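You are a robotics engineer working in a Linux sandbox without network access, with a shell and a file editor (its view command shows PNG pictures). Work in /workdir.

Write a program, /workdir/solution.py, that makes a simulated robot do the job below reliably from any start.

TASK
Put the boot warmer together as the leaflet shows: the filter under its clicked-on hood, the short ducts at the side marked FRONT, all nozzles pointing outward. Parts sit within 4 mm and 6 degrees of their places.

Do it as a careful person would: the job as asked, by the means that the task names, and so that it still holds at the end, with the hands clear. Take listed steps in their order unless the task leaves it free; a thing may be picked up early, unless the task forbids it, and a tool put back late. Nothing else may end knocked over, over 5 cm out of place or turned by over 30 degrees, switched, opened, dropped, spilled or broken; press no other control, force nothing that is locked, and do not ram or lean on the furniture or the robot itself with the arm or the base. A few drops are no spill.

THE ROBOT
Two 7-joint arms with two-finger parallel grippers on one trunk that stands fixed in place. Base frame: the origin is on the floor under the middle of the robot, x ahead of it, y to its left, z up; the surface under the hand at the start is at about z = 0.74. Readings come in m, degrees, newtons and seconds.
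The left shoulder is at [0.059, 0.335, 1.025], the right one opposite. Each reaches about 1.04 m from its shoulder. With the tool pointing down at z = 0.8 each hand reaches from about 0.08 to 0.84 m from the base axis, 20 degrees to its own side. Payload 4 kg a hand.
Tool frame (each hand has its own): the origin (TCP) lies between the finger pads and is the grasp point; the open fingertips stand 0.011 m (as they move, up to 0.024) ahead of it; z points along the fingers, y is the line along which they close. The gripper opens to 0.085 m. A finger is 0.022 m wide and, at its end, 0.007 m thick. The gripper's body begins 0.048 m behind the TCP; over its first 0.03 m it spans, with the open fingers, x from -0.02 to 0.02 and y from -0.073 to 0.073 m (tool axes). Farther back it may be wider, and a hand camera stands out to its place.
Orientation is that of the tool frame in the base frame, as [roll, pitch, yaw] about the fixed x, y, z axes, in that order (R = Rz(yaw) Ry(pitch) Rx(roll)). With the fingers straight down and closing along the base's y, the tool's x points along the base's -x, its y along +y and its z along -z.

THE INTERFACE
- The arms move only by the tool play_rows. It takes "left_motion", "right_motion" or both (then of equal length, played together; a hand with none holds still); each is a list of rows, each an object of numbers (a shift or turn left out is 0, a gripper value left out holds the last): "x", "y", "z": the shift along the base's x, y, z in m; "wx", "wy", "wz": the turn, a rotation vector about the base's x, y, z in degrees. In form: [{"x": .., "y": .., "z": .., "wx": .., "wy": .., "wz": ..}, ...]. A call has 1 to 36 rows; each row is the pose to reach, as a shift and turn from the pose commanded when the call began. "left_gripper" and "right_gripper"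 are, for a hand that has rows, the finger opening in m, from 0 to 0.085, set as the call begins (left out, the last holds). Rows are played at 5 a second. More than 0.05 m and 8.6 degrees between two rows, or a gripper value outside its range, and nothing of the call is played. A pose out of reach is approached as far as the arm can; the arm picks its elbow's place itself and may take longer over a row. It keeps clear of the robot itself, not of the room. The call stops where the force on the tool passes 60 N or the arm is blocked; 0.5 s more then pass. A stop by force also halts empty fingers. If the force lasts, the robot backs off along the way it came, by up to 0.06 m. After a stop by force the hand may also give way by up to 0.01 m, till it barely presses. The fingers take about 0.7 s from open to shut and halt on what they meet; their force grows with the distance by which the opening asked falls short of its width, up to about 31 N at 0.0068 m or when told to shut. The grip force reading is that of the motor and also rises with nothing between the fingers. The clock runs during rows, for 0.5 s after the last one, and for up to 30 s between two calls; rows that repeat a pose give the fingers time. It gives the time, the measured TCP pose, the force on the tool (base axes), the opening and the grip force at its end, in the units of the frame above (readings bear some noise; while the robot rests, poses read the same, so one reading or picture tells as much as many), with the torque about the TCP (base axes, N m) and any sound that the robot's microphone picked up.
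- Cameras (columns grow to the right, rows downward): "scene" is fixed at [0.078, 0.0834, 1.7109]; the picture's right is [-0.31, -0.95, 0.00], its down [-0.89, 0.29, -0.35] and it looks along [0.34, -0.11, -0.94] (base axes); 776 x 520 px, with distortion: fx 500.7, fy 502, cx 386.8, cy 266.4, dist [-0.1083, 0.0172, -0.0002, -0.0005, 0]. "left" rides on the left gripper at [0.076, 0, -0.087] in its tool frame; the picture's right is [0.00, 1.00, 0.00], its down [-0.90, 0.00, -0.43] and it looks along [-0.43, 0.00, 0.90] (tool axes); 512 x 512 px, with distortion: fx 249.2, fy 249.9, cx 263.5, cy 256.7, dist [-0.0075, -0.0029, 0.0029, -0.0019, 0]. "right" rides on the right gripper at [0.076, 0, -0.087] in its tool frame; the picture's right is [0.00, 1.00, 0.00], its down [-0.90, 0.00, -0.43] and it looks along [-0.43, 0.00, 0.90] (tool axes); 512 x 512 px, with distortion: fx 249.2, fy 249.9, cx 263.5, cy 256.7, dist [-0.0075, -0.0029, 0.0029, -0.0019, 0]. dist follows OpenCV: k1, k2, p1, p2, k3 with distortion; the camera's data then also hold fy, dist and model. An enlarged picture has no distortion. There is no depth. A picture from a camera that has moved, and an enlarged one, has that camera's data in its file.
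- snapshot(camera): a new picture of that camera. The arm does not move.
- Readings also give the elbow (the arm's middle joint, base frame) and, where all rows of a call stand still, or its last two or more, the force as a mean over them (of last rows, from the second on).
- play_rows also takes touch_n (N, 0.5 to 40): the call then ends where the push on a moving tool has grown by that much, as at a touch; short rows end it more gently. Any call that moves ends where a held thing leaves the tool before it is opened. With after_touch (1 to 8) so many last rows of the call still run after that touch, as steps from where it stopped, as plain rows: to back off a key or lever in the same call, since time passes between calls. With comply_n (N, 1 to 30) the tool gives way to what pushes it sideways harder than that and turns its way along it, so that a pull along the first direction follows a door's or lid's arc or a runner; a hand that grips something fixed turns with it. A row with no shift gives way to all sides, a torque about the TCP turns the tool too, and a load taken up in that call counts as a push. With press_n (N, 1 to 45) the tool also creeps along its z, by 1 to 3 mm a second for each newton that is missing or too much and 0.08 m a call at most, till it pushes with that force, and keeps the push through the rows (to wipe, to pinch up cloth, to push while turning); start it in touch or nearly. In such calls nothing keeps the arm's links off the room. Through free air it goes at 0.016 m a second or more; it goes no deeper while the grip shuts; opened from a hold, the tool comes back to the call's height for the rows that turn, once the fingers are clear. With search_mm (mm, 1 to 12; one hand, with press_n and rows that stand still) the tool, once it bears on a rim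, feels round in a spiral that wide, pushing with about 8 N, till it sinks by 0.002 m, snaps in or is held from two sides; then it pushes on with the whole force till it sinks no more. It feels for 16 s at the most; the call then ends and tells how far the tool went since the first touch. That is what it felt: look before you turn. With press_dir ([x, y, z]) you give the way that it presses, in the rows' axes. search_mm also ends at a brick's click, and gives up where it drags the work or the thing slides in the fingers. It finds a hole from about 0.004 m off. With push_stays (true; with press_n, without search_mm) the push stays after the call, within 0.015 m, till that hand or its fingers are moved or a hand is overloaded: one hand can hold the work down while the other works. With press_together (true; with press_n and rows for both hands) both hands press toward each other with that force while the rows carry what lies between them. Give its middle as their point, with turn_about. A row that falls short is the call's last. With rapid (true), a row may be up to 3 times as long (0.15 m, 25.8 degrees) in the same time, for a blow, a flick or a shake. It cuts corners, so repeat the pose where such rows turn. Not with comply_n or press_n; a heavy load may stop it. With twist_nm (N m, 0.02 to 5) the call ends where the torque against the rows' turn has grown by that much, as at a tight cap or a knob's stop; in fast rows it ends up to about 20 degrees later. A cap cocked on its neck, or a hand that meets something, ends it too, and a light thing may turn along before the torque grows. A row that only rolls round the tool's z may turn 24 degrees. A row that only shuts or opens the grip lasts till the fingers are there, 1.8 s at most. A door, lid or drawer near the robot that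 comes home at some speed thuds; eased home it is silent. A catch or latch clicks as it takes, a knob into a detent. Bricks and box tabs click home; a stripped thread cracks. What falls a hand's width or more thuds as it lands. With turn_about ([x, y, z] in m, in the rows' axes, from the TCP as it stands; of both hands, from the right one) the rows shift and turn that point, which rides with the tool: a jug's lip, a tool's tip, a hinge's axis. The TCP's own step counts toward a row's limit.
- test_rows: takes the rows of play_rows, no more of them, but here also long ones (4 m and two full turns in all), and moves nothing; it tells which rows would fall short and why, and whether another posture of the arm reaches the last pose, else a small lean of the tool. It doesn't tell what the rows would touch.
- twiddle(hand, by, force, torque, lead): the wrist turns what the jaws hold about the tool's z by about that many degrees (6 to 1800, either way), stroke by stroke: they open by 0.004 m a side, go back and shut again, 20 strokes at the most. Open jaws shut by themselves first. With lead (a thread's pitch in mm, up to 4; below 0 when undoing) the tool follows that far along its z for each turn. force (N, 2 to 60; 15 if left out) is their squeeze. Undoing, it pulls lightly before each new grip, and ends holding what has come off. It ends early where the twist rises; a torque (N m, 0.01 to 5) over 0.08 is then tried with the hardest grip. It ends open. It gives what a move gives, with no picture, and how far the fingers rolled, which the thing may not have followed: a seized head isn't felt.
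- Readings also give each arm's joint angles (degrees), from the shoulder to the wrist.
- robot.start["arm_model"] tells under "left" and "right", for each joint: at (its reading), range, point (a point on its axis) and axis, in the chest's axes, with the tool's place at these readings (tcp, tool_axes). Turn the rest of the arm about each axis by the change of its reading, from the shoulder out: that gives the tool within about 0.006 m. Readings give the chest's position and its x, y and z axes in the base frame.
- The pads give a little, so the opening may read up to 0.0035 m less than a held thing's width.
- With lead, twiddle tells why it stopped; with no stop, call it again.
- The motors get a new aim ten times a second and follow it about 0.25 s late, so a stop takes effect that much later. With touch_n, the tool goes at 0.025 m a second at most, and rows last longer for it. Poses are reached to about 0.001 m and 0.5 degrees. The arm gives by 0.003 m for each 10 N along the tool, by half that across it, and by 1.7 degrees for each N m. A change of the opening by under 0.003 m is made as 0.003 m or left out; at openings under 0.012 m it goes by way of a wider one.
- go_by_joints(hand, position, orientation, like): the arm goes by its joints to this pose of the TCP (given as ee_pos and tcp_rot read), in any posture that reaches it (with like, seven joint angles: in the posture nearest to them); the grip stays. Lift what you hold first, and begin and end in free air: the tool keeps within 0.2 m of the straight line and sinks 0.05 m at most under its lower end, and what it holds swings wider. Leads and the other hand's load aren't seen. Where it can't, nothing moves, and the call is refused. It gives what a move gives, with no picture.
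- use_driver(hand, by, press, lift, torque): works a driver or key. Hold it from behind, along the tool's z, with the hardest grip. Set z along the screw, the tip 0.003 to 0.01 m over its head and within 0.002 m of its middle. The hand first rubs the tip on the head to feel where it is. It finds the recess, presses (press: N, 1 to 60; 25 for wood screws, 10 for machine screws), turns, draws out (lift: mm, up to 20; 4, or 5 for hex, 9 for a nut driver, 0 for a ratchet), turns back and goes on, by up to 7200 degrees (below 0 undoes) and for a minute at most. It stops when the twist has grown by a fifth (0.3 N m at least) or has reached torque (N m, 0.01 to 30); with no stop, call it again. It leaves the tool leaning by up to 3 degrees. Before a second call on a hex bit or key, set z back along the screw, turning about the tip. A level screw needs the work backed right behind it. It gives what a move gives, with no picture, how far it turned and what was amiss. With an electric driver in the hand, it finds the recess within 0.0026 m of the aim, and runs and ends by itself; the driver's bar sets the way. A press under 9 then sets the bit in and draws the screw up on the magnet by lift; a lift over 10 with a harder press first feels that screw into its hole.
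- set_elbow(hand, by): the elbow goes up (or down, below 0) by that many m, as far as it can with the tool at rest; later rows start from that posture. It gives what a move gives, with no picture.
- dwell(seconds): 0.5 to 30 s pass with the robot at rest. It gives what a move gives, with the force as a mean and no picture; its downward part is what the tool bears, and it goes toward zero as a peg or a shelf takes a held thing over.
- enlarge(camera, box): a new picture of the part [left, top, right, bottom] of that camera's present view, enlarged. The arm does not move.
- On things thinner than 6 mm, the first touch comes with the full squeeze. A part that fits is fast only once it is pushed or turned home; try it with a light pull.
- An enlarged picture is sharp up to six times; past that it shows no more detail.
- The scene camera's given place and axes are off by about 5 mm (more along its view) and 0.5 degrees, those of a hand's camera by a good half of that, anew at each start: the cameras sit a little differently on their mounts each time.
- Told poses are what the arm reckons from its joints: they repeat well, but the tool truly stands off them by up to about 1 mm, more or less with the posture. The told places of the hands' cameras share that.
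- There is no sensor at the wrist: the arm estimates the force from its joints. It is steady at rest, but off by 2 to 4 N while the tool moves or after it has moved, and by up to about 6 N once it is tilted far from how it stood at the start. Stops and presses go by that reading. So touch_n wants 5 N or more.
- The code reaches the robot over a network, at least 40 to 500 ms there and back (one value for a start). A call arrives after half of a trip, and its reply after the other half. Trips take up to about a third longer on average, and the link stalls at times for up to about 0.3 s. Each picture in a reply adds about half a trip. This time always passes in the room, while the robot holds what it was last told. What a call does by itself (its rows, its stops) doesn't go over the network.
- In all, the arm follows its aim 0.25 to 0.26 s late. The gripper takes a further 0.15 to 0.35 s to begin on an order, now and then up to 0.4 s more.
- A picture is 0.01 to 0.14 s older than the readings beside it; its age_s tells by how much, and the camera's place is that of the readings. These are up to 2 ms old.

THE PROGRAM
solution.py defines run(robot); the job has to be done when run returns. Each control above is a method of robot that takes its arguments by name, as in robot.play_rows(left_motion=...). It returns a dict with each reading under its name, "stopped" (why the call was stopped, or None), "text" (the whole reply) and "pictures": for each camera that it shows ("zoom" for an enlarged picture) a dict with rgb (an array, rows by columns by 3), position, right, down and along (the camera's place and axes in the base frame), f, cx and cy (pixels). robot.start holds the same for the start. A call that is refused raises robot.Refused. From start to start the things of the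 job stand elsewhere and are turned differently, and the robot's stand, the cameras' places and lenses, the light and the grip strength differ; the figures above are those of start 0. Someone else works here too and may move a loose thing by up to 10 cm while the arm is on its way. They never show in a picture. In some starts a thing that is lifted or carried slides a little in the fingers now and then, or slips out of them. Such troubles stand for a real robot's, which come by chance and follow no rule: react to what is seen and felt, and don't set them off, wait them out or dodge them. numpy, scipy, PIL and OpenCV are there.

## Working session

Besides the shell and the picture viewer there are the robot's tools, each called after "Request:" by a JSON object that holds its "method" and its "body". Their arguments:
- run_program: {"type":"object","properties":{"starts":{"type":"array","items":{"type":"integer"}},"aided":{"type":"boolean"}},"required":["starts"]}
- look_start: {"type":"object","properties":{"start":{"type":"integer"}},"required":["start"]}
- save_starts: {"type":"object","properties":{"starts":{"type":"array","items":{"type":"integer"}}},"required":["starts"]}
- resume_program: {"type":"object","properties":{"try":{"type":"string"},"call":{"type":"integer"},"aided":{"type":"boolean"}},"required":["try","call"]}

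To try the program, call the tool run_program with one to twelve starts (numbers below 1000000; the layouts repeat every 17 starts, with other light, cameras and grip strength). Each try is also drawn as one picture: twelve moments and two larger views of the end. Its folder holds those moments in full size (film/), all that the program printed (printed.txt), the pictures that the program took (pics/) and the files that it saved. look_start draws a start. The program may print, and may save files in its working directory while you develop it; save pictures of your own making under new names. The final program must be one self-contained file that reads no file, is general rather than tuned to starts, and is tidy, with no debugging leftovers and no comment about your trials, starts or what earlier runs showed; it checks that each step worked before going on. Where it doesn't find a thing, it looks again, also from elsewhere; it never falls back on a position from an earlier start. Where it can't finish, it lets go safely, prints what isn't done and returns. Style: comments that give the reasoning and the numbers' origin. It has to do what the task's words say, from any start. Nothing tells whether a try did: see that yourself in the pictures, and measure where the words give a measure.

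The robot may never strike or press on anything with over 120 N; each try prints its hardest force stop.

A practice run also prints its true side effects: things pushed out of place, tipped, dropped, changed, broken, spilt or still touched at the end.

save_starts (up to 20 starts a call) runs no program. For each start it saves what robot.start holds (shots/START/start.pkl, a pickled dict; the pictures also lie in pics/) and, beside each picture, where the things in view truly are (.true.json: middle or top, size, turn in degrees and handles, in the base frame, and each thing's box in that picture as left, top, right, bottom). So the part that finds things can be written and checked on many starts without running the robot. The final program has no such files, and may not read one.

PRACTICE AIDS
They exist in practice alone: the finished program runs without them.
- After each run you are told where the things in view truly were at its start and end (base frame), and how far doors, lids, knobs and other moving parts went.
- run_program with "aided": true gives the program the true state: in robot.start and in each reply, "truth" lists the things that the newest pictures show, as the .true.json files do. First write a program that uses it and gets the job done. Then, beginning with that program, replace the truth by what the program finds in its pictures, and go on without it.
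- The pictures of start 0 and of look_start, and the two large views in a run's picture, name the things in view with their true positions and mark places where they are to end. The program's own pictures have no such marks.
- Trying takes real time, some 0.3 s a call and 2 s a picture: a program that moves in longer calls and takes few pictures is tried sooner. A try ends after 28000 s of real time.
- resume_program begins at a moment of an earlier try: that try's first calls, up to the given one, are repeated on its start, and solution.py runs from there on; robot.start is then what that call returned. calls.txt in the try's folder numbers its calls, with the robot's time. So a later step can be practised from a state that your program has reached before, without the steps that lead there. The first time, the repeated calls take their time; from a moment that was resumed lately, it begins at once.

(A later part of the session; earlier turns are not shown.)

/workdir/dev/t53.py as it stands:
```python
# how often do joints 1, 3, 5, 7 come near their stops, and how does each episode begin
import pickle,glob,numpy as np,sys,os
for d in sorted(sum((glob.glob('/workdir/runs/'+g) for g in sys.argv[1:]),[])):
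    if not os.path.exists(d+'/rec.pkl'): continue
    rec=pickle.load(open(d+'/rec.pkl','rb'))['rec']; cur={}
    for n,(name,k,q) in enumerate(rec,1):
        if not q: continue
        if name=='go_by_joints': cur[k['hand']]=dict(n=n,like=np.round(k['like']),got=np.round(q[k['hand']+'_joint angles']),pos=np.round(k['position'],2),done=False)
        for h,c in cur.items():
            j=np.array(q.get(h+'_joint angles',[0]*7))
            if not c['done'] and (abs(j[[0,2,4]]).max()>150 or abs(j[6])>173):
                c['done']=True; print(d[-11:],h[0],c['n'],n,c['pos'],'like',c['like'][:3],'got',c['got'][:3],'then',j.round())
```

Request:
{"method": "run_program", "body": {"starts": [83,84,85,86,87,88,89,90,91,92,93,94], "aided": true}}

```text
start 83: the program ran to its end; ended at 723 s after 401 calls; force stops 0; side effects: none; picture: runs/025_start83/film.png
truly, at the start (base frame, m): boot warmer base middle [0.493, 0.019, 0.768], turned -98.0 degrees; long air duct middle [0.546, 0.18, 0.8], turned -55.0 degrees; orange nozzle middle [0.397, 0.165, 0.784], turned -88.0 degrees; long air duct middle [0.526, -0.156, 0.8], turned 153.0 degrees; orange nozzle middle [0.331, -0.163, 0.784], turned -35.0 degrees; short air duct middle [0.447, 0.224, 0.773], turned -110.0 degrees; orange nozzle middle [0.277, 0.239, 0.784], turned 40.0 degrees; short air duct middle [0.449, -0.29, 0.773], turned 152.0 degrees; orange nozzle middle [0.315, -0.26, 0.784], turned -101.0 degrees; charcoal filter middle [0.346, 0.079, 0.765], turned 122.0 degrees; filter hood middle [0.34, 0.007, 0.75], turned 106.0 degrees; boot warmer leaflet middle [0.718, 0.047, 0.873], turned -84.0 degrees; silver stud middle [0.309, -0.385, 0.762], turned -90.0 degrees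; red heel stud middle [0.309, -0.43, 0.765], turned -90.0 degrees; short stud block middle [0.309, -0.43, 0.749], turned -90.0 degrees
truly, at the end (base frame, m): boot warmer base middle [0.493, 0.019, 0.768], turned -98.0 degrees; long air duct middle [0.543, 0.077, 0.84], turned -98.0 degrees; orange nozzle middle [0.431, -0.037, 0.874], turned -98.0 degrees; long air duct middle [0.526, -0.05, 0.84], turned 82.0 degrees; orange nozzle middle [0.537, -0.052, 0.929], turned 82.0 degrees; short air duct middle [0.46, 0.088, 0.813], turned -97.0 degrees; orange nozzle middle [0.448, 0.089, 0.874], turned -98.0 degrees; short air duct middle [0.443, -0.039, 0.813], turned -98.0 degrees; orange nozzle middle [0.555, 0.076, 0.929], turned 82.0 degrees; charcoal filter middle [0.493, 0.019, 0.787], turned -97.0 degrees; filter hood middle [0.493, 0.019, 0.807], turned -98.0 degrees; silver stud middle [0.309, -0.593, 0.762], turned -90.0 degrees; long stud block middle [0.309, -0.66, 0.749], turned -90.0 degrees; yellow toe cleat middle [0.309, -0.475, 0.762], turned -90.0 degrees; red heel stud middle [0.309, -0.43, 0.765], turned -90.0 degrees; short stud block middle [0.309, -0.43, 0.749], turned -90.0 degrees
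722 The boot warmer is put together.

start 84: the program ran to its end; ended at 894 s after 391 calls; force stops 0; side effects: none; picture: runs/025_start84/film.png
truly, at the start (base frame, m): boot warmer base middle [0.557, 0.122, 0.768], turned -85.0 degrees; long air duct middle [0.59, 0.277, 0.8], turned 164.0 degrees; orange nozzle middle [0.378, 0.263, 0.784], turned -64.0 degrees; long air duct middle [0.527, -0.049, 0.8], turned -69.0 degrees; orange nozzle middle [0.435, -0.072, 0.784], turned -93.0 degrees; short air duct middle [0.526, 0.354, 0.773], turned -81.0 degrees; orange nozzle middle [0.372, 0.342, 0.784], turned -67.0 degrees; short air duct middle [0.617, -0.025, 0.773], turned -110.0 degrees; orange nozzle middle [0.339, -0.084, 0.784], turned -118.0 degrees; charcoal filter middle [0.398, 0.189, 0.765], turned -90.0 degrees; filter hood middle [0.315, 0.113, 0.75], turned 13.0 degrees; silver stud middle [0.359, -0.285, 0.762], turned -90.0 degrees; boot warmer leaflet middle [0.781, 0.024, 0.873], turned -94.0 degrees; red heel stud middle [0.359, -0.33, 0.765], turned -90.0 degrees; short stud block middle [0.359, -0.33, 0.749], turned -90.0 degrees; yellow toe cleat middle [0.359, -0.375, 0.762], turned -90.0 degrees
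truly, at the end (base frame, m): boot warmer base middle [0.557, 0.122, 0.768], turned -85.0 degrees; long air duct middle [0.605, 0.061, 0.84], turned 95.0 degrees; orange nozzle middle [0.51, 0.053, 0.874], turned -85.0 degrees; long air duct middle [0.594, 0.189, 0.84], turned -85.0 degrees; orange nozzle middle [0.616, 0.063, 0.929], turned 95.0 degrees; short air duct middle [0.521, 0.054, 0.813], turned -85.0 degrees; orange nozzle middle [0.498, 0.181, 0.874], turned -85.0 degrees; short air duct middle [0.51, 0.182, 0.813], turned 95.0 degrees; orange nozzle middle [0.605, 0.19, 0.929], turned 95.0 degrees; charcoal filter middle [0.558, 0.121, 0.787], turned -85.0 degrees; filter hood middle [0.557, 0.122, 0.807], turned 95.0 degrees; silver stud middle [0.359, -0.492, 0.762], turned -90.0 degrees; long stud block middle [0.359, -0.56, 0.749], turned -90.0 degrees; black riser middle [0.429, -0.77, 0.761], turned -86.0 degrees; yellow toe cleat middle [0.359, -0.375, 0.762], turned -90.0 degrees; dark side brush middle [0.549, -0.805, 0.756], turned -90.0 degrees
892 The boot warmer is put together.

start 85: the program ran to its end; ended at 720 s after 390 calls; force stops 0; side effects: none; picture: runs/025_start85/film.png
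truly, at the start (base frame, m): boot warmer base middle [0.524, 0.057, 0.768], turned -173.0 degrees; long air duct middle [0.55, 0.181, 0.8], turned -88.0 degrees; orange nozzle middle [0.441, 0.187, 0.784], turned -84.0 degrees; long air duct middle [0.518, -0.12, 0.8], turned -124.0 degrees; orange nozzle middle [0.456, -0.111, 0.784], turned -176.0 degrees; short air duct middle [0.56, 0.283, 0.773], turned -102.0 degrees; orange nozzle middle [0.34, 0.197, 0.784], turned -67.0 degrees; short air duct middle [0.61, -0.128, 0.773], turned -94.0 degrees; orange nozzle middle [0.403, -0.194, 0.784], turned -104.0 degrees; charcoal filter middle [0.354, 0.127, 0.765], turned -59.0 degrees; filter hood middle [0.365, -0.034, 0.75], turned -158.0 degrees; silver stud middle [0.359, -0.335, 0.762], turned -90.0 degrees; red heel stud middle [0.359, -0.38, 0.765], turned -90.0 degrees; short stud block middle [0.359, -0.38, 0.749], turned -90.0 degrees; yellow toe cleat middle [0.359, -0.425, 0.762], turned -90.0 degrees; boot warmer leaflet middle [0.788, 0.0, 0.873], turned -82.0 degrees
truly, at the end (base frame, m): boot warmer base middle [0.524, 0.057, 0.768], turned -173.0 degrees; long air duct middle [0.466, 0.008, 0.84], turned -173.0 degrees; orange nozzle middle [0.454, 0.103, 0.874], turned -173.0 degrees; long air duct middle [0.593, 0.023, 0.84], turned -173.0 degrees; orange nozzle middle [0.582, 0.118, 0.874], turned -173.0 degrees; short air duct middle [0.456, 0.091, 0.813], turned -173.0 degrees; orange nozzle middle [0.594, 0.011, 0.929], turned 7.0 degrees; short air duct middle [0.583, 0.106, 0.813], turned 7.0 degrees; orange nozzle middle [0.467, -0.004, 0.929], turned 7.0 degrees; charcoal filter middle [0.524, 0.057, 0.787], turned 7.0 degrees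; filter hood middle [0.524, 0.057, 0.807], turned -174.0 degrees; silver stud middle [0.359, -0.542, 0.762], turned -90.0 degrees; long stud block middle [0.359, -0.61, 0.749], turned -90.0 degrees; yellow toe cleat middle [0.359, -0.425, 0.762], turned -90.0 degrees; red heel stud middle [0.359, -0.38, 0.765], turned -90.0 degrees; black riser middle [0.429, -0.82, 0.761], turned -86.0 degrees
719 The boot warmer is put together.

start 86: the program ran to its end; ended at 766 s after 409 calls; force stops 0; side effects: none; picture: runs/025_start86/film.png
truly, at the start (base frame, m): boot warmer base middle [0.467, 0.01, 0.768], turned -88.0 degrees; long air duct middle [0.516, 0.168, 0.8], turned -109.0 degrees; orange nozzle middle [0.407, 0.157, 0.784], turned -111.0 degrees; long air duct middle [0.581, -0.148, 0.8], turned 96.0 degrees; orange nozzle middle [0.485, -0.161, 0.784], turned -72.0 degrees; short air duct middle [0.403, 0.233, 0.773], turned -87.0 degrees; orange nozzle middle [0.305, 0.202, 0.784], turned -58.0 degrees; short air duct middle [0.537, -0.283, 0.773], turned -73.0 degrees; orange nozzle middle [0.382, -0.262, 0.784], turned -114.0 degrees; charcoal filter middle [0.285, 0.09, 0.765], turned 158.0 degrees; filter hood middle [0.279, -0.038, 0.75], turned -42.0 degrees; boot warmer leaflet middle [0.746, -0.08, 0.873], turned -87.0 degrees; silver stud middle [0.309, -0.385, 0.762], turned -90.0 degrees; red heel stud middle [0.309, -0.43, 0.765], turned -90.0 degrees; short stud block middle [0.309, -0.43, 0.749], turned -90.0 degrees; yellow toe cleat middle [0.309, -0.475, 0.762], turned -90.0 degrees
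truly, at the end (base frame, m): boot warmer base middle [0.467, 0.01, 0.768], turned -88.0 degrees; long air duct middle [0.507, 0.075, 0.84], turned -88.0 degrees; orange nozzle middle [0.412, 0.072, 0.874], turned -89.0 degrees; long air duct middle [0.51, -0.053, 0.84], turned 92.0 degrees; orange nozzle middle [0.415, -0.056, 0.874], turned -88.0 degrees; short air duct middle [0.423, 0.073, 0.813], turned -88.0 degrees; orange nozzle middle [0.519, 0.075, 0.929], turned 92.0 degrees; short air duct middle [0.426, -0.055, 0.813], turned -88.0 degrees; orange nozzle middle [0.522, -0.053, 0.929], turned 92.0 degrees; charcoal filter middle [0.467, 0.01, 0.787], turned -88.0 degrees; filter hood middle [0.467, 0.01, 0.807], turned 92.0 degrees; silver stud middle [0.309, -0.592, 0.762], turned -90.0 degrees; long stud block middle [0.309, -0.66, 0.749], turned -90.0 degrees; yellow toe cleat middle [0.309, -0.475, 0.762], turned -90.0 degrees; red heel stud middle [0.309, -0.43, 0.765], turned -90.0 degrees; short stud block middle [0.309, -0.43, 0.749], turned -90.0 degrees
766 The boot warmer is put together.

start 87: the program ran to its end; ended at 812 s after 399 calls; force stops 0; side effects: none; picture: runs/025_start87/film.png
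truly, at the start (base frame, m): boot warmer base middle [0.528, 0.06, 0.768], turned -99.0 degrees; long air duct middle [0.617, 0.21, 0.8], turned -116.0 degrees; orange nozzle middle [0.532, 0.23, 0.784], turned -99.0 degrees; long air duct middle [0.628, -0.1, 0.8], turned -110.0 degrees; orange nozzle middle [0.475, -0.092, 0.784], turned -86.0 degrees; short air duct middle [0.599, 0.31, 0.773], turned -116.0 degrees; orange nozzle middle [0.443, 0.238, 0.784], turned -78.0 degrees; short air duct middle [0.535, -0.157, 0.773], turned -53.0 degrees; orange nozzle middle [0.441, -0.228, 0.784], turned 110.0 degrees; charcoal filter middle [0.392, 0.115, 0.765], turned 131.0 degrees; filter hood middle [0.379, 0.005, 0.75], turned 18.0 degrees; silver stud middle [0.359, -0.335, 0.762], turned -90.0 degrees; red heel stud middle [0.359, -0.38, 0.765], turned -90.0 degrees; short stud block middle [0.359, -0.38, 0.749], turned -90.0 degrees; yellow toe cleat middle [0.359, -0.425, 0.762], turned -90.0 degrees; boot warmer leaflet middle [0.787, 0.105, 0.873], turned -95.0 degrees
truly, at the end (base frame, m): boot warmer base middle [0.528, 0.06, 0.768], turned -99.0 degrees; long air duct middle [0.579, 0.117, 0.84], turned -98.0 degrees; orange nozzle middle [0.591, 0.115, 0.929], turned 82.0 degrees; long air duct middle [0.56, -0.01, 0.84], turned -99.0 degrees; orange nozzle middle [0.572, -0.012, 0.929], turned 81.0 degrees; short air duct middle [0.497, 0.13, 0.813], turned -99.0 degrees; orange nozzle middle [0.466, 0.004, 0.874], turned -99.0 degrees; short air duct middle [0.478, 0.003, 0.813], turned -99.0 degrees; orange nozzle middle [0.485, 0.131, 0.874], turned -99.0 degrees; charcoal filter middle [0.529, 0.06, 0.787], turned -99.0 degrees; filter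 hood middle [0.528, 0.06, 0.807], turned -99.0 degrees; silver stud middle [0.359, -0.543, 0.762], turned -90.0 degrees; long stud block middle [0.359, -0.61, 0.749], turned -90.0 degrees; yellow toe cleat middle [0.359, -0.425, 0.762], turned -90.0 degrees; red heel stud middle [0.359, -0.38, 0.765], turned -90.0 degrees; black riser middle [0.429, -0.82, 0.761], turned -86.0 degrees
811 The boot warmer is put together.

start 88: the program ran to its end; ended at 868 s after 395 calls; force stops 0; side effects: none; picture: runs/025_start88/film.png
truly, at the start (base frame, m): boot warmer base middle [0.555, 0.026, 0.768], turned -96.0 degrees; long air duct middle [0.569, 0.202, 0.8], turned -112.0 degrees; orange nozzle middle [0.361, 0.198, 0.784], turned 119.0 degrees; long air duct middle [0.534, -0.133, 0.8], turned -115.0 degrees; orange nozzle middle [0.412, -0.134, 0.784], turned -91.0 degrees; short air duct middle [0.677, 0.286, 0.773], turned -10.0 degrees; orange nozzle middle [0.483, 0.286, 0.784], turned -88.0 degrees; short air duct middle [0.656, -0.139, 0.773], turned -83.0 degrees; orange nozzle middle [0.449, -0.232, 0.784], turned -69.0 degrees; charcoal filter middle [0.418, 0.121, 0.765], turned 43.0 degrees; filter hood middle [0.33, 0.015, 0.75], turned -76.0 degrees; silver stud middle [0.359, -0.335, 0.762], turned -90.0 degrees; red heel stud middle [0.359, -0.38, 0.765], turned -90.0 degrees; boot warmer leaflet middle [0.795, -0.027, 0.873], turned -89.0 degrees; short stud block middle [0.359, -0.38, 0.749], turned -90.0 degrees
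truly, at the end (base frame, m): boot warmer base middle [0.555, 0.026, 0.768], turned -96.0 degrees; long air duct middle [0.604, 0.085, 0.84], turned -96.0 degrees; orange nozzle middle [0.508, 0.095, 0.874], turned -96.0 degrees; long air duct middle [0.59, -0.042, 0.84], turned 84.0 degrees; orange nozzle middle [0.494, -0.032, 0.874], turned -96.0 degrees; short air duct middle [0.52, 0.094, 0.813], turned 84.0 degrees; orange nozzle middle [0.616, 0.084, 0.929], turned 84.0 degrees; short air duct middle [0.506, -0.034, 0.813], turned -96.0 degrees; orange nozzle middle [0.601, -0.043, 0.929], turned 84.0 degrees; charcoal filter middle [0.555, 0.026, 0.787], turned 84.0 degrees; filter hood middle [0.555, 0.026, 0.807], turned 84.0 degrees; silver stud middle [0.359, -0.543, 0.762], turned -90.0 degrees; long stud block middle [0.359, -0.61, 0.749], turned -90.0 degrees; yellow toe cleat middle [0.359, -0.425, 0.762], turned -90.0 degrees; red heel stud middle [0.359, -0.38, 0.765], turned -90.0 degrees; black riser middle [0.429, -0.82, 0.761], turned -86.0 degrees
866 The boot warmer is put together.

start 89: the program ran to its end; ended at 1004 s after 440 calls; force stops 0; side effects: none; picture: runs/025_start89/film.png
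truly, at the start (base frame, m): boot warmer base middle [0.548, -0.091, 0.768], turned 95.0 degrees; long air duct middle [0.575, 0.07, 0.8], turned -53.0 degrees; orange nozzle middle [0.45, 0.089, 0.784], turned 92.0 degrees; long air duct middle [0.603, -0.253, 0.8], turned -124.0 degrees; orange nozzle middle [0.422, -0.284, 0.784], turned 84.0 degrees; short air duct middle [0.541, 0.141, 0.773], turned -66.0 degrees; orange nozzle middle [0.332, 0.08, 0.784], turned -60.0 degrees; short air duct middle [0.589, -0.357, 0.773], turned 140.0 degrees; orange nozzle middle [0.318, -0.286, 0.784], turned -64.0 degrees; charcoal filter middle [0.353, 0.001, 0.765], turned -77.0 degrees; filter hood middle [0.385, -0.108, 0.75], turned -124.0 degrees; silver stud middle [0.359, -0.485, 0.762], turned -90.0 degrees; red heel stud middle [0.359, -0.53, 0.765], turned -90.0 degrees; short stud block middle [0.359, -0.53, 0.749], turned -90.0 degrees; yellow toe cleat middle [0.359, -0.575, 0.762], turned -90.0 degrees; boot warmer leaflet middle [0.769, -0.118, 0.873], turned -85.0 degrees
truly, at the end (base frame, m): boot warmer base middle [0.548, -0.091, 0.768], turned 95.0 degrees; long air duct middle [0.513, -0.159, 0.84], turned -85.0 degrees; orange nozzle middle [0.501, -0.16, 0.929], turned -85.0 degrees; long air duct middle [0.501, -0.031, 0.84], turned -84.0 degrees; orange nozzle middle [0.596, -0.022, 0.874], turned 95.0 degrees; short air duct middle [0.596, -0.151, 0.813], turned -84.0 degrees; orange nozzle middle [0.489, -0.033, 0.929], turned -84.0 degrees; short air duct middle [0.585, -0.023, 0.813], turned 95.0 degrees; orange nozzle middle [0.608, -0.149, 0.874], turned 96.0 degrees; charcoal filter middle [0.549, -0.091, 0.787], turned -84.0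 degrees; filter hood middle [0.548, -0.091, 0.807], turned 95.0 degrees; yellow toe cleat middle [0.359, -0.575, 0.762], turned -90.0 degrees; red heel stud middle [0.359, -0.53, 0.765], turned -90.0 degrees; silver stud middle [0.359, -0.692, 0.762], turned -90.0 degrees; silver stud middle [0.359, -0.485, 0.762], turned -90.0 degrees; short stud block middle [0.359, -0.53, 0.749], turned -90.0 degrees
426 Looking again: the short duct slipped out of the fingers.
1002 The boot warmer is put together.

start 90: the program ran to its end; ended at 874 s after 448 calls; force stops 0; side effects: none; picture: runs/025_start90/film.png
truly, at the start (base frame, m): boot warmer base middle [0.64, 0.091, 0.768], turned -44.0 degrees; long air duct middle [0.595, 0.26, 0.8], turned -25.0 degrees; orange nozzle middle [0.404, 0.039, 0.784], turned -55.0 degrees; long air duct middle [0.806, -0.019, 0.8], turned -89.0 degrees; orange nozzle middle [0.648, -0.146, 0.784], turned -34.0 degrees; short air duct middle [0.421, 0.189, 0.773], turned -66.0 degrees; orange nozzle middle [0.344, 0.138, 0.784], turned -15.0 degrees; short air duct middle [0.87, -0.094, 0.773], turned 141.0 degrees; orange nozzle middle [0.743, -0.194, 0.784], turned -36.0 degrees; charcoal filter middle [0.496, -0.062, 0.765], turned 98.0 degrees; filter hood middle [0.55, -0.137, 0.75], turned -4.0 degrees; silver stud middle [0.774, -0.337, 0.762], turned -45.0 degrees
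truly, at the end (base frame, m): boot warmer base middle [0.64, 0.091, 0.768], turned -44.0 degrees; long air duct middle [0.715, 0.076, 0.84], turned -44.0 degrees; orange nozzle middle [0.632, 0.174, 0.929], turned 136.0 degrees; long air duct middle [0.624, 0.166, 0.84], turned -44.0 degrees; orange nozzle middle [0.649, 0.007, 0.874], turned -44.0 degrees; short air duct middle [0.657, 0.016, 0.813], turned -44.0 degrees; orange nozzle middle [0.723, 0.085, 0.929], turned 136.0 degrees; short air duct middle [0.565, 0.105, 0.813], turned 136.0 degrees; orange nozzle middle [0.557, 0.097, 0.874], turned -44.0 degrees; charcoal filter middle [0.641, 0.091, 0.787], turned -44.0 degrees; filter hood middle [0.64, 0.091, 0.807], turned -44.0 degrees
873 The boot warmer is put together.

start 91: the program ran to its end; ended at 830 s after 398 calls; force stops 0; side effects: none; picture: runs/025_start91/film.png
truly, at the start (base frame, m): boot warmer base middle [0.519, -0.109, 0.768], turned -86.0 degrees; long air duct middle [0.478, 0.042, 0.8], turned -130.0 degrees; orange nozzle middle [0.38, -0.008, 0.784], turned -113.0 degrees; long air duct middle [0.541, -0.261, 0.8], turned -71.0 degrees; orange nozzle middle [0.421, -0.27, 0.784], turned -77.0 degrees; short air duct middle [0.445, 0.145, 0.773], turned -21.0 degrees; orange nozzle middle [0.348, 0.13, 0.784], turned -113.0 degrees; short air duct middle [0.553, -0.385, 0.773], turned -159.0 degrees; orange nozzle middle [0.323, -0.305, 0.784], turned -122.0 degrees; charcoal filter middle [0.276, 0.047, 0.765], turned -95.0 degrees; filter hood middle [0.258, -0.117, 0.75], turned -71.0 degrees; silver stud middle [0.309, -0.485, 0.762], turned -90.0 degrees; red heel stud middle [0.309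, -0.53, 0.765], turned -90.0 degrees; short stud block middle [0.309, -0.53, 0.749], turned -90.0 degrees; yellow toe cleat middle [0.309, -0.575, 0.762], turned -90.0 degrees; boot warmer leaflet middle [0.74, -0.167, 0.873], turned -94.0 degrees
truly, at the end (base frame, m): boot warmer base middle [0.519, -0.109, 0.768], turned -86.0 degrees; long air duct middle [0.556, -0.042, 0.84], turned -86.0 degrees; orange nozzle middle [0.578, -0.169, 0.929], turned 95.0 degrees; long air duct middle [0.566, -0.17, 0.84], turned -85.0 degrees; orange nozzle middle [0.568, -0.041, 0.929], turned 95.0 degrees; short air duct middle [0.473, -0.048, 0.813], turned -86.0 degrees; orange nozzle middle [0.47, -0.177, 0.874], turned -86.0 degrees; short air duct middle [0.482, -0.176, 0.813], turned -86.0 degrees; orange nozzle middle [0.461, -0.049, 0.874], turned -86.0 degrees; charcoal filter middle [0.52, -0.109, 0.787], turned 94.0 degrees; filter hood middle [0.519, -0.109, 0.807], turned -86.0 degrees; yellow toe cleat middle [0.309, -0.575, 0.762], turned -90.0 degrees; red heel stud middle [0.309, -0.53, 0.765], turned -90.0 degrees; silver stud middle [0.309, -0.693, 0.762], turned -90.0 degrees; silver stud middle [0.309, -0.485, 0.762], turned -90.0 degrees; short stud block middle [0.309, -0.53, 0.749], turned -90.0 degrees
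829 The boot warmer is put together.

start 92: the program ran to its end; ended at 823 s after 391 calls; force stops 0; side effects: none; picture: runs/025_start92/film.png
truly, at the start (base frame, m): boot warmer base middle [0.563, 0.115, 0.768], turned -100.0 degrees; long air duct middle [0.604, 0.272, 0.8], turned 96.0 degrees; orange nozzle middle [0.427, 0.275, 0.784], turned -79.0 degrees; long air duct middle [0.625, -0.055, 0.8], turned -102.0 degrees; orange nozzle middle [0.422, -0.032, 0.784], turned -86.0 degrees; short air duct middle [0.593, 0.337, 0.773], turned -90.0 degrees; orange nozzle middle [0.415, 0.36, 0.784], turned -100.0 degrees; short air duct middle [0.53, -0.136, 0.773], turned -82.0 degrees; orange nozzle middle [0.431, -0.136, 0.784], turned -103.0 degrees; charcoal filter middle [0.371, 0.086, 0.765], turned 103.0 degrees; filter hood middle [0.527, -0.036, 0.75], turned -79.0 degrees; silver stud middle [0.409, -0.285, 0.762], turned -90.0 degrees; red heel stud middle [0.409, -0.33, 0.765], turned -90.0 degrees; short stud block middle [0.409, -0.33, 0.749], turned -90.0 degrees; yellow toe cleat middle [0.409, -0.375, 0.762], turned -90.0 degrees
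truly, at the end (base frame, m): boot warmer base middle [0.563, 0.115, 0.768], turned -100.0 degrees; long air duct middle [0.593, 0.044, 0.84], turned 79.0 degrees; orange nozzle middle [0.521, 0.187, 0.874], turned -100.0 degrees; long air duct middle [0.615, 0.171, 0.84], turned -100.0 degrees; orange nozzle middle [0.604, 0.042, 0.929], turned 79.0 degrees; short air duct middle [0.511, 0.059, 0.813], turned -100.0 degrees; orange nozzle middle [0.499, 0.061, 0.874], turned -100.0 degrees; short air duct middle [0.533, 0.185, 0.813], turned -100.0 degrees; orange nozzle middle [0.627, 0.168, 0.929], turned 80.0 degrees; charcoal filter middle [0.564, 0.115, 0.787], turned -100.0 degrees; filter hood middle [0.563, 0.115, 0.807], turned 80.0 degrees; silver stud middle [0.409, -0.493, 0.762], turned -90.0 degrees; long stud block middle [0.409, -0.56, 0.749], turned -90.0 degrees; black riser middle [0.479, -0.77, 0.761], turned -86.0 degrees; yellow toe cleat middle [0.409, -0.375, 0.762], turned -90.0 degrees; red heel stud middle [0.409, -0.33, 0.765], turned -90.0 degrees
822 The boot warmer is put together.

start 93: the program ran to its end; ended at 889 s after 420 calls; force stops 0; side effects: none; picture: runs/025_start93/film.png
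truly, at the start (base frame, m): boot warmer base middle [0.527, -0.114, 0.768], turned -96.0 degrees; long air duct middle [0.522, 0.04, 0.8], turned -175.0 degrees; orange nozzle middle [0.364, 0.068, 0.784], turned -72.0 degrees; long air duct middle [0.569, -0.265, 0.8], turned 125.0 degrees; orange nozzle middle [0.446, -0.282, 0.784], turned -90.0 degrees; short air duct middle [0.557, 0.161, 0.773], turned -77.0 degrees; orange nozzle middle [0.343, 0.14, 0.784], turned -118.0 degrees; short air duct middle [0.594, -0.359, 0.773], turned -86.0 degrees; orange nozzle middle [0.483, -0.409, 0.784], turned -69.0 degrees; charcoal filter middle [0.329, -0.08, 0.765], turned -67.0 degrees; filter hood middle [0.363, -0.286, 0.75], turned 41.0 degrees; silver stud middle [0.359, -0.485, 0.762], turned -90.0 degrees; red heel stud middle [0.359, -0.53, 0.765], turned -90.0 degrees; short stud block middle [0.359, -0.53, 0.749], turned -90.0 degrees; yellow toe cleat middle [0.359, -0.575, 0.762], turned -90.0 degrees; boot warmer leaflet middle [0.741, -0.196, 0.873], turned -92.0 degrees
truly, at the end (base frame, m): boot warmer base middle [0.527, -0.114, 0.768], turned -96.0 degrees; long air duct middle [0.576, -0.054, 0.84], turned 84.0 degrees; orange nozzle middle [0.48, -0.045, 0.874], turned -96.0 degrees; long air duct middle [0.562, -0.182, 0.84], turned 84.0 degrees; orange nozzle middle [0.573, -0.183, 0.929], turned 84.0 degrees; short air duct middle [0.492, -0.046, 0.813], turned -96.0 degrees; orange nozzle middle [0.466, -0.172, 0.874], turned -96.0 degrees; short air duct middle [0.478, -0.173, 0.813], turned -96.0 degrees; orange nozzle middle [0.588, -0.055, 0.929], turned 84.0 degrees; charcoal filter middle [0.527, -0.114, 0.787], turned 84.0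 degrees; filter hood middle [0.527, -0.114, 0.807], turned -96.0 degrees; yellow toe cleat middle [0.359, -0.575, 0.762], turned -90.0 degrees; red heel stud middle [0.359, -0.53, 0.765], turned -90.0 degrees; silver stud middle [0.359, -0.692, 0.762], turned -90.0 degrees; silver stud middle [0.359, -0.485, 0.762], turned -90.0 degrees; short stud block middle [0.359, -0.53, 0.749], turned -90.0 degrees
139 Looking again: the filter is not as it was thought to be.
889 The boot warmer is put together.

start 94: the program ran to its end; ended at 792 s after 420 calls; force stops 0; side effects: none; picture: runs/025_start94/film.png
truly, at the start (base frame, m): boot warmer base middle [0.633, 0.077, 0.768], turned -60.0 degrees; long air duct middle [0.572, 0.269, 0.8], turned -49.0 degrees; orange nozzle middle [0.399, 0.065, 0.784], turned -50.0 degrees; long air duct middle [0.732, -0.048, 0.8], turned -117.0 degrees; orange nozzle middle [0.634, -0.175, 0.784], turned -37.0 degrees; short air duct middle [0.489, 0.231, 0.773], turned -43.0 degrees; orange nozzle middle [0.422, 0.185, 0.784], turned -91.0 degrees; short air duct middle [0.868, -0.099, 0.773], turned -7.0 degrees; orange nozzle middle [0.77, -0.208, 0.784], turned -39.0 degrees; charcoal filter middle [0.467, 0.002, 0.765], turned 16.0 degrees; filter hood middle [0.511, -0.051, 0.75], turned -63.0 degrees; silver stud middle [0.774, -0.337, 0.762], turned -45.0 degrees; red heel stud middle [0.805, -0.368, 0.765], turned -45.0 degrees; short stud block middle [0.805, -0.368, 0.749], turned -45.0 degrees
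truly, at the end (base frame, m): boot warmer base middle [0.633, 0.077, 0.768], turned -60.0 degrees; long air duct middle [0.702, 0.043, 0.84], turned 120.0 degrees; orange nozzle middle [0.712, 0.049, 0.929], turned 120.0 degrees; long air duct middle [0.637, 0.154, 0.84], turned -60.0 degrees; orange nozzle middle [0.619, -0.006, 0.874], turned -60.0 degrees; short air duct middle [0.629, 0.0, 0.813], turned -60.0 degrees; orange nozzle middle [0.648, 0.159, 0.929], turned 120.0 degrees; short air duct middle [0.564, 0.111, 0.813], turned 120.0 degrees; orange nozzle middle [0.554, 0.105, 0.874], turned -60.0 degrees; charcoal filter middle [0.633, 0.077, 0.787], turned 120.0 degrees; filter hood middle [0.633, 0.077, 0.807], turned -60.0 degrees
791 The boot warmer is put together.
```

```bash
cd /workdir/dev && cp -r src src_v8; python3 t53.py '025_*' | awk '$3!=$4 && $3+1!=$4' | cut -c1-200; ./sumlog.sh 025 | cut -c1-130; sed -n 40,232p src/a_shapes.py
```

```text
== 025_start83 10 plans, 0 searches, 11 looks, 0 refused; [ 722.5 c401 p111] END real 703
== 025_start84 10 plans, 0 searches, 10 looks, 0 refused; [ 892.4 c391 p108] END real 805
== 025_start85 10 plans, 0 searches, 10 looks, 0 refused; [ 719.4 c390 p108] END real 663
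== 025_start86 10 plans, 0 searches, 11 looks, 0 refused; [ 765.5 c409 p112] END real 702
== 025_start87 10 plans, 0 searches, 10 looks, 0 refused; [ 810.8 c399 p108] END real 728
== 025_start88 10 plans, 0 searches, 10 looks, 0 refused; [ 866.3 c395 p108] END real 773
== 025_start89 11 plans, 0 searches, 10 looks, 0 refused; [1002.2 c440 p119] END real 938
[ 426.3 c195 p55] PRINT Looking again: the short duct slipped out of the fingers.
== 025_start90 11 plans, 0 searches, 14 looks, 0 refused; [ 873.4 c448 p125] END real 825
== 025_start91 11 plans, 0 searches, 10 looks, 0 refused; [ 828.7 c398 p110] END real 773
== 025_start92 10 plans, 0 searches, 11 looks, 0 refused; [ 821.8 c391 p111] END real 800
== 025_start93 11 plans, 0 searches, 10 looks, 0 refused; [ 888.7 c420 p118] END real 958
[ 139.1 c52 p22] PRINT Looking again: the filter is not as it was thought to be.
== 025_start94 10 plans, 0 searches, 12 looks, 0 refused; [ 791.3 c420 p115] END real 778

def turn(axis, degrees):
    return Rotation.from_rotvec(np.multiply(axis, degrees), degrees=True).as_matrix()


def shifted(pose, shift):
    return pose_of(shift) @ pose


def inverse(pose):
    return np.linalg.inv(pose)


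def carry(pose, points):
    return points @ pose[:3, :3].T + pose[:3, 3]


def unit(vectors):
    return vectors / (np.linalg.norm(vectors, axis=-1, keepdims=True) + 1e-12)


def wrap(degrees):
    return (degrees + 180) % 360 - 180


def bearing(vector):
    return np.degrees(np.arctan2(vector[1], vector[0]))


def turn_between(a, b):
    """Rotation vector (degrees, base axes) that takes pose a's axes to pose b's."""
    return Rotation.from_matrix(b[:3, :3] @ a[:3, :3].T).as_rotvec(degrees=True)


def apart(a, b):
    """Distance and angle between two poses."""
    return np.linalg.norm(a[:3, 3] - b[:3, 3]), np.linalg.norm(turn_between(a, b))


def box(xs, ys, zs):
    return list(itertools.product(xs, ys, zs))


def rounded(half_x, half_y, radius):
    """Anticlockwise outline of a rectangle with rounded corners."""
    angles = np.radians([a + b for a in (0, 90, 180, 270) for b in (0, 30, 60, 90)])
    corners = np.repeat([(1, 1), (-1, 1), (-1, -1), (1, -1)], 4, axis=0)
    return corners * [half_x - radius, half_y - radius] + radius * np.c_[np.cos(angles), np.sin(angles)]


def prism(outline, *heights):
    return [(x, y, z) for x, y in outline for z in heights]


def patch(centre, along, across):
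    """Corners of a rectangle on a face whose outward normal is along x across."""
    return [centre + a * along + b * across for a, b in ((1, 1), (-1, 1), (-1, -1), (1, -1))]


class Shape:
    """A union of convex solids with dark patches (holes, slits, labels) on its faces, given in mm.

    Points sampled along the edges serve both for matching pictures and for collision
    tests: two convex solids overlap only if an edge or the middle of one is in the other.
    """

    def __init__(self, solids, patches=(), spacing=2.5):
        self.solids = [np.array(solid, float) * MM for solid in solids]
        self.planes, edges = [], []
        for corners in self.solids:
            hull = ConvexHull(corners)
            self.planes.append(np.unique(hull.equations.round(7), axis=0))
            normals = hull.equations[:, :3]
            for i, (triangle, neighbours) in enumerate(zip(hull.simplices, hull.neighbors)):
                edges += [(*corners[np.delete(triangle, k)], normals[i], normals[j], np.zeros(3))
                          for k, j in enumerate(neighbours) if j > i and normals[i] @ normals[j] < 0.9999]
        for corners in patches:
            corners = np.array(corners, float) * MM
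            normal = unit(np.cross(corners[1] - corners[0], corners[2] - corners[1]))
            edges += [(a, b, normal, normal, unit(np.cross(normal, b - a)))
                      for a, b in zip(corners, np.roll(corners, -1, axis=0))]
        samples = []
        for a, b, first, second, dark in edges:
            count = int(np.ceil(np.linalg.norm(b - a) / (spacing * MM)))
            samples += [(a + (b - a) * (i + 0.5) / count, unit(b - a), first, second, dark) for i in range(count)]
        points, tangents, first, second, dark = np.array(samples).transpose(1, 0, 2)
        # Where two solids meet, their edges are no edges of the whole.
        step = 0.1 * MM * (first - second)
        real = (np.minimum(self.distance(points + step), self.distance(points - step)) > -0.01 * MM)
        self.points, self.tangents, self.dark_side = points[real], tangents[real], dark[real]
        self.normals = first[real], second[real]
        self.corners = np.vstack(self.solids)
        self.centre = (self.corners.min(0) + self.corners.max(0)) / 2
        self.radius = np.linalg.norm(self.corners - self.centre, axis=1).max()

    def distance(self, points):
        """Signed distance of points from the shape (a lower bound beside its edges)."""
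        return np.min([(points @ p[:, :3].T + p[:, 3]).max(-1) for p in self.planes], axis=0)

    def entry(self, origin, points, grow):
        """Where rays from origin enter the grown shape: 1 at the given points, inf for a miss."""
        nearest = np.full(len(points), np.inf)
        for planes in self.planes:
            slope = (points - origin) @ planes[:, :3].T + 1e-12
            crossing = (grow - planes[:, :3] @ origin - planes[:, 3]) / slope
            enter = np.where(slope < 0, crossing, 0).max(1)
            leave = np.where(slope > 0, crossing, np.inf).min(1)
            nearest = np.minimum(nearest, np.where(enter < leave, enter, np.inf))
        return nearest


class Body:
    """A shape at a pose; kind names its entry in SHAPES, or is None for a hand."""

    def __init__(self, kind, pose, shape=None):
        self.kind, self.pose, self.shape = kind, pose, shape or SHAPES[kind]

    def at(self, pose):
        return Body(self.kind, pose, self.shape)

    @property
    def centre(self):
        return carry(self.pose, self.shape.centre)

    @property
    def corners(self):
        return carry(self.pose, self.shape.corners)

    def entry(self, origin, points, grow=0.0):
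        local = inverse(self.pose)
        return self.shape.entry(carry(local, origin), carry(local, points), grow)

    def clearance(self, others, limit=20 * MM):
        """Smallest gap to the other bodies, counted up to limit."""
        for other in others:
            for a, b in ((self, other), (other, self)):
                points = carry(inverse(b.pose) @ a.pose, np.vstack([a.shape.points, a.shape.centre]))
                low, high = b.shape.corners.min(0) - limit, b.shape.corners.max(0) + limit
                points = points[((points > low) & (points < high)).all(1)]
                if len(points):
                    limit = min(limit, b.shape.distance(points).min())
                if limit < 0:
                    return limit
        return limit


# ---------------------------------------------------------------- the things
# Sizes in mm, measured in close pictures. Each frame has its origin in the middle
# of the underside as assembled. The base's FRONT and a nozzle's mouth lie toward -y.

BASE_TOP = 56
SOCKET_X, SOCKET_Y = 64, 42
SPIGOT = 16
SOCKETS = [(sx * SOCKET_X, sy * SOCKET_Y) for sy in (1, -1) for sx in (1, -1)]
LABEL = np.array([0, -66, BASE_TOP])
SPIGOT_SOLID = prism(rounded(11.8, 17.8, 3), 0) + prism(rounded(12.8, 18.8, 4), 1, SPIGOT)


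def duct_shape(height):
    return Shape([SPIGOT_SOLID, prism(rounded(16.3, 22.3, 6), SPIGOT, height)],
                 [prism(rounded(13.7, 19.7, 4), height), prism(rounded(10.2, 16.2, 2)[::-1], 0)])


def nozzle_shape():
    collar = [(-22.5, SPIGOT), (22.5, SPIGOT), (22.5, 37), (-22.5, 37)]
    head = [(-22.5, 37), (22.5, 37), (22.5, 46.5), (21, 52.5), (19, 56), (9, 71), (6, 74.3), (2, 76),
            (-33.5, 87.6), (-38.4, 84.7), (-43.3, 78), (-44.8, 74.5), (-43.3, 70)]
    slits = [patch(np.array([side * 16.3, y, z]), 1.2 * side * Y, 6 * Z) for side in (1, -1)
             for y, z in ((-28.5, 72), (-20.3, 66.6), (-12.2, 61.2), (-4, 55.8))]
    bodies = [[(x, y, z) for y, z in profile for x in (-16.3, 16.3)] for profile in (collar, head)]
    return Shape([SPIGOT_SOLID] + bodies, slits)


SHAPES = {
    "base": Shape([box((-99.8, 99.8), (-77.8, 77.8), (4, BASE_TOP))],
                  [patch(np.array([x, y, BASE_TOP]), 13.5 * X, 19.45 * Y) for x, y in SOCKETS]
                  + [patch(BASE_TOP * Z, 7.7 * X, 30.75 * Y), patch(LABEL, 24.8 * X, 6 * Y)], spacing=3.5),
    "filter": Shape([box((-7, 7), (-30, 30), (0, 50))],
                    [patch(25 * Z + 7 * side * X, 24 * side * Y, 19 * Z) for side in (1, -1)]),
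    "hood": Shape([box((-12.5, 12.5), (-35.5, 35.5), (0, 21))],
                  [patch(21 * Z + 6.5 * i * Y, 8 * X, 1.25 * Y) for i in range(-4, 5)]
                  + [patch(0 * Z, 9 * X, -32 * Y)]),
    "long duct": duct_shape(121),
    "short duct": duct_shape(66),
    "nozzle": nozzle_shape(),
}


def finger_reach(gap):
    """How far the fingertips stand ahead of the TCP: they swing on 57 mm links."""
    return (24 - 57.15 + np.sqrt(57.15 ** 2 - (gap / MM / 2 - 6) ** 2)) * MM
```

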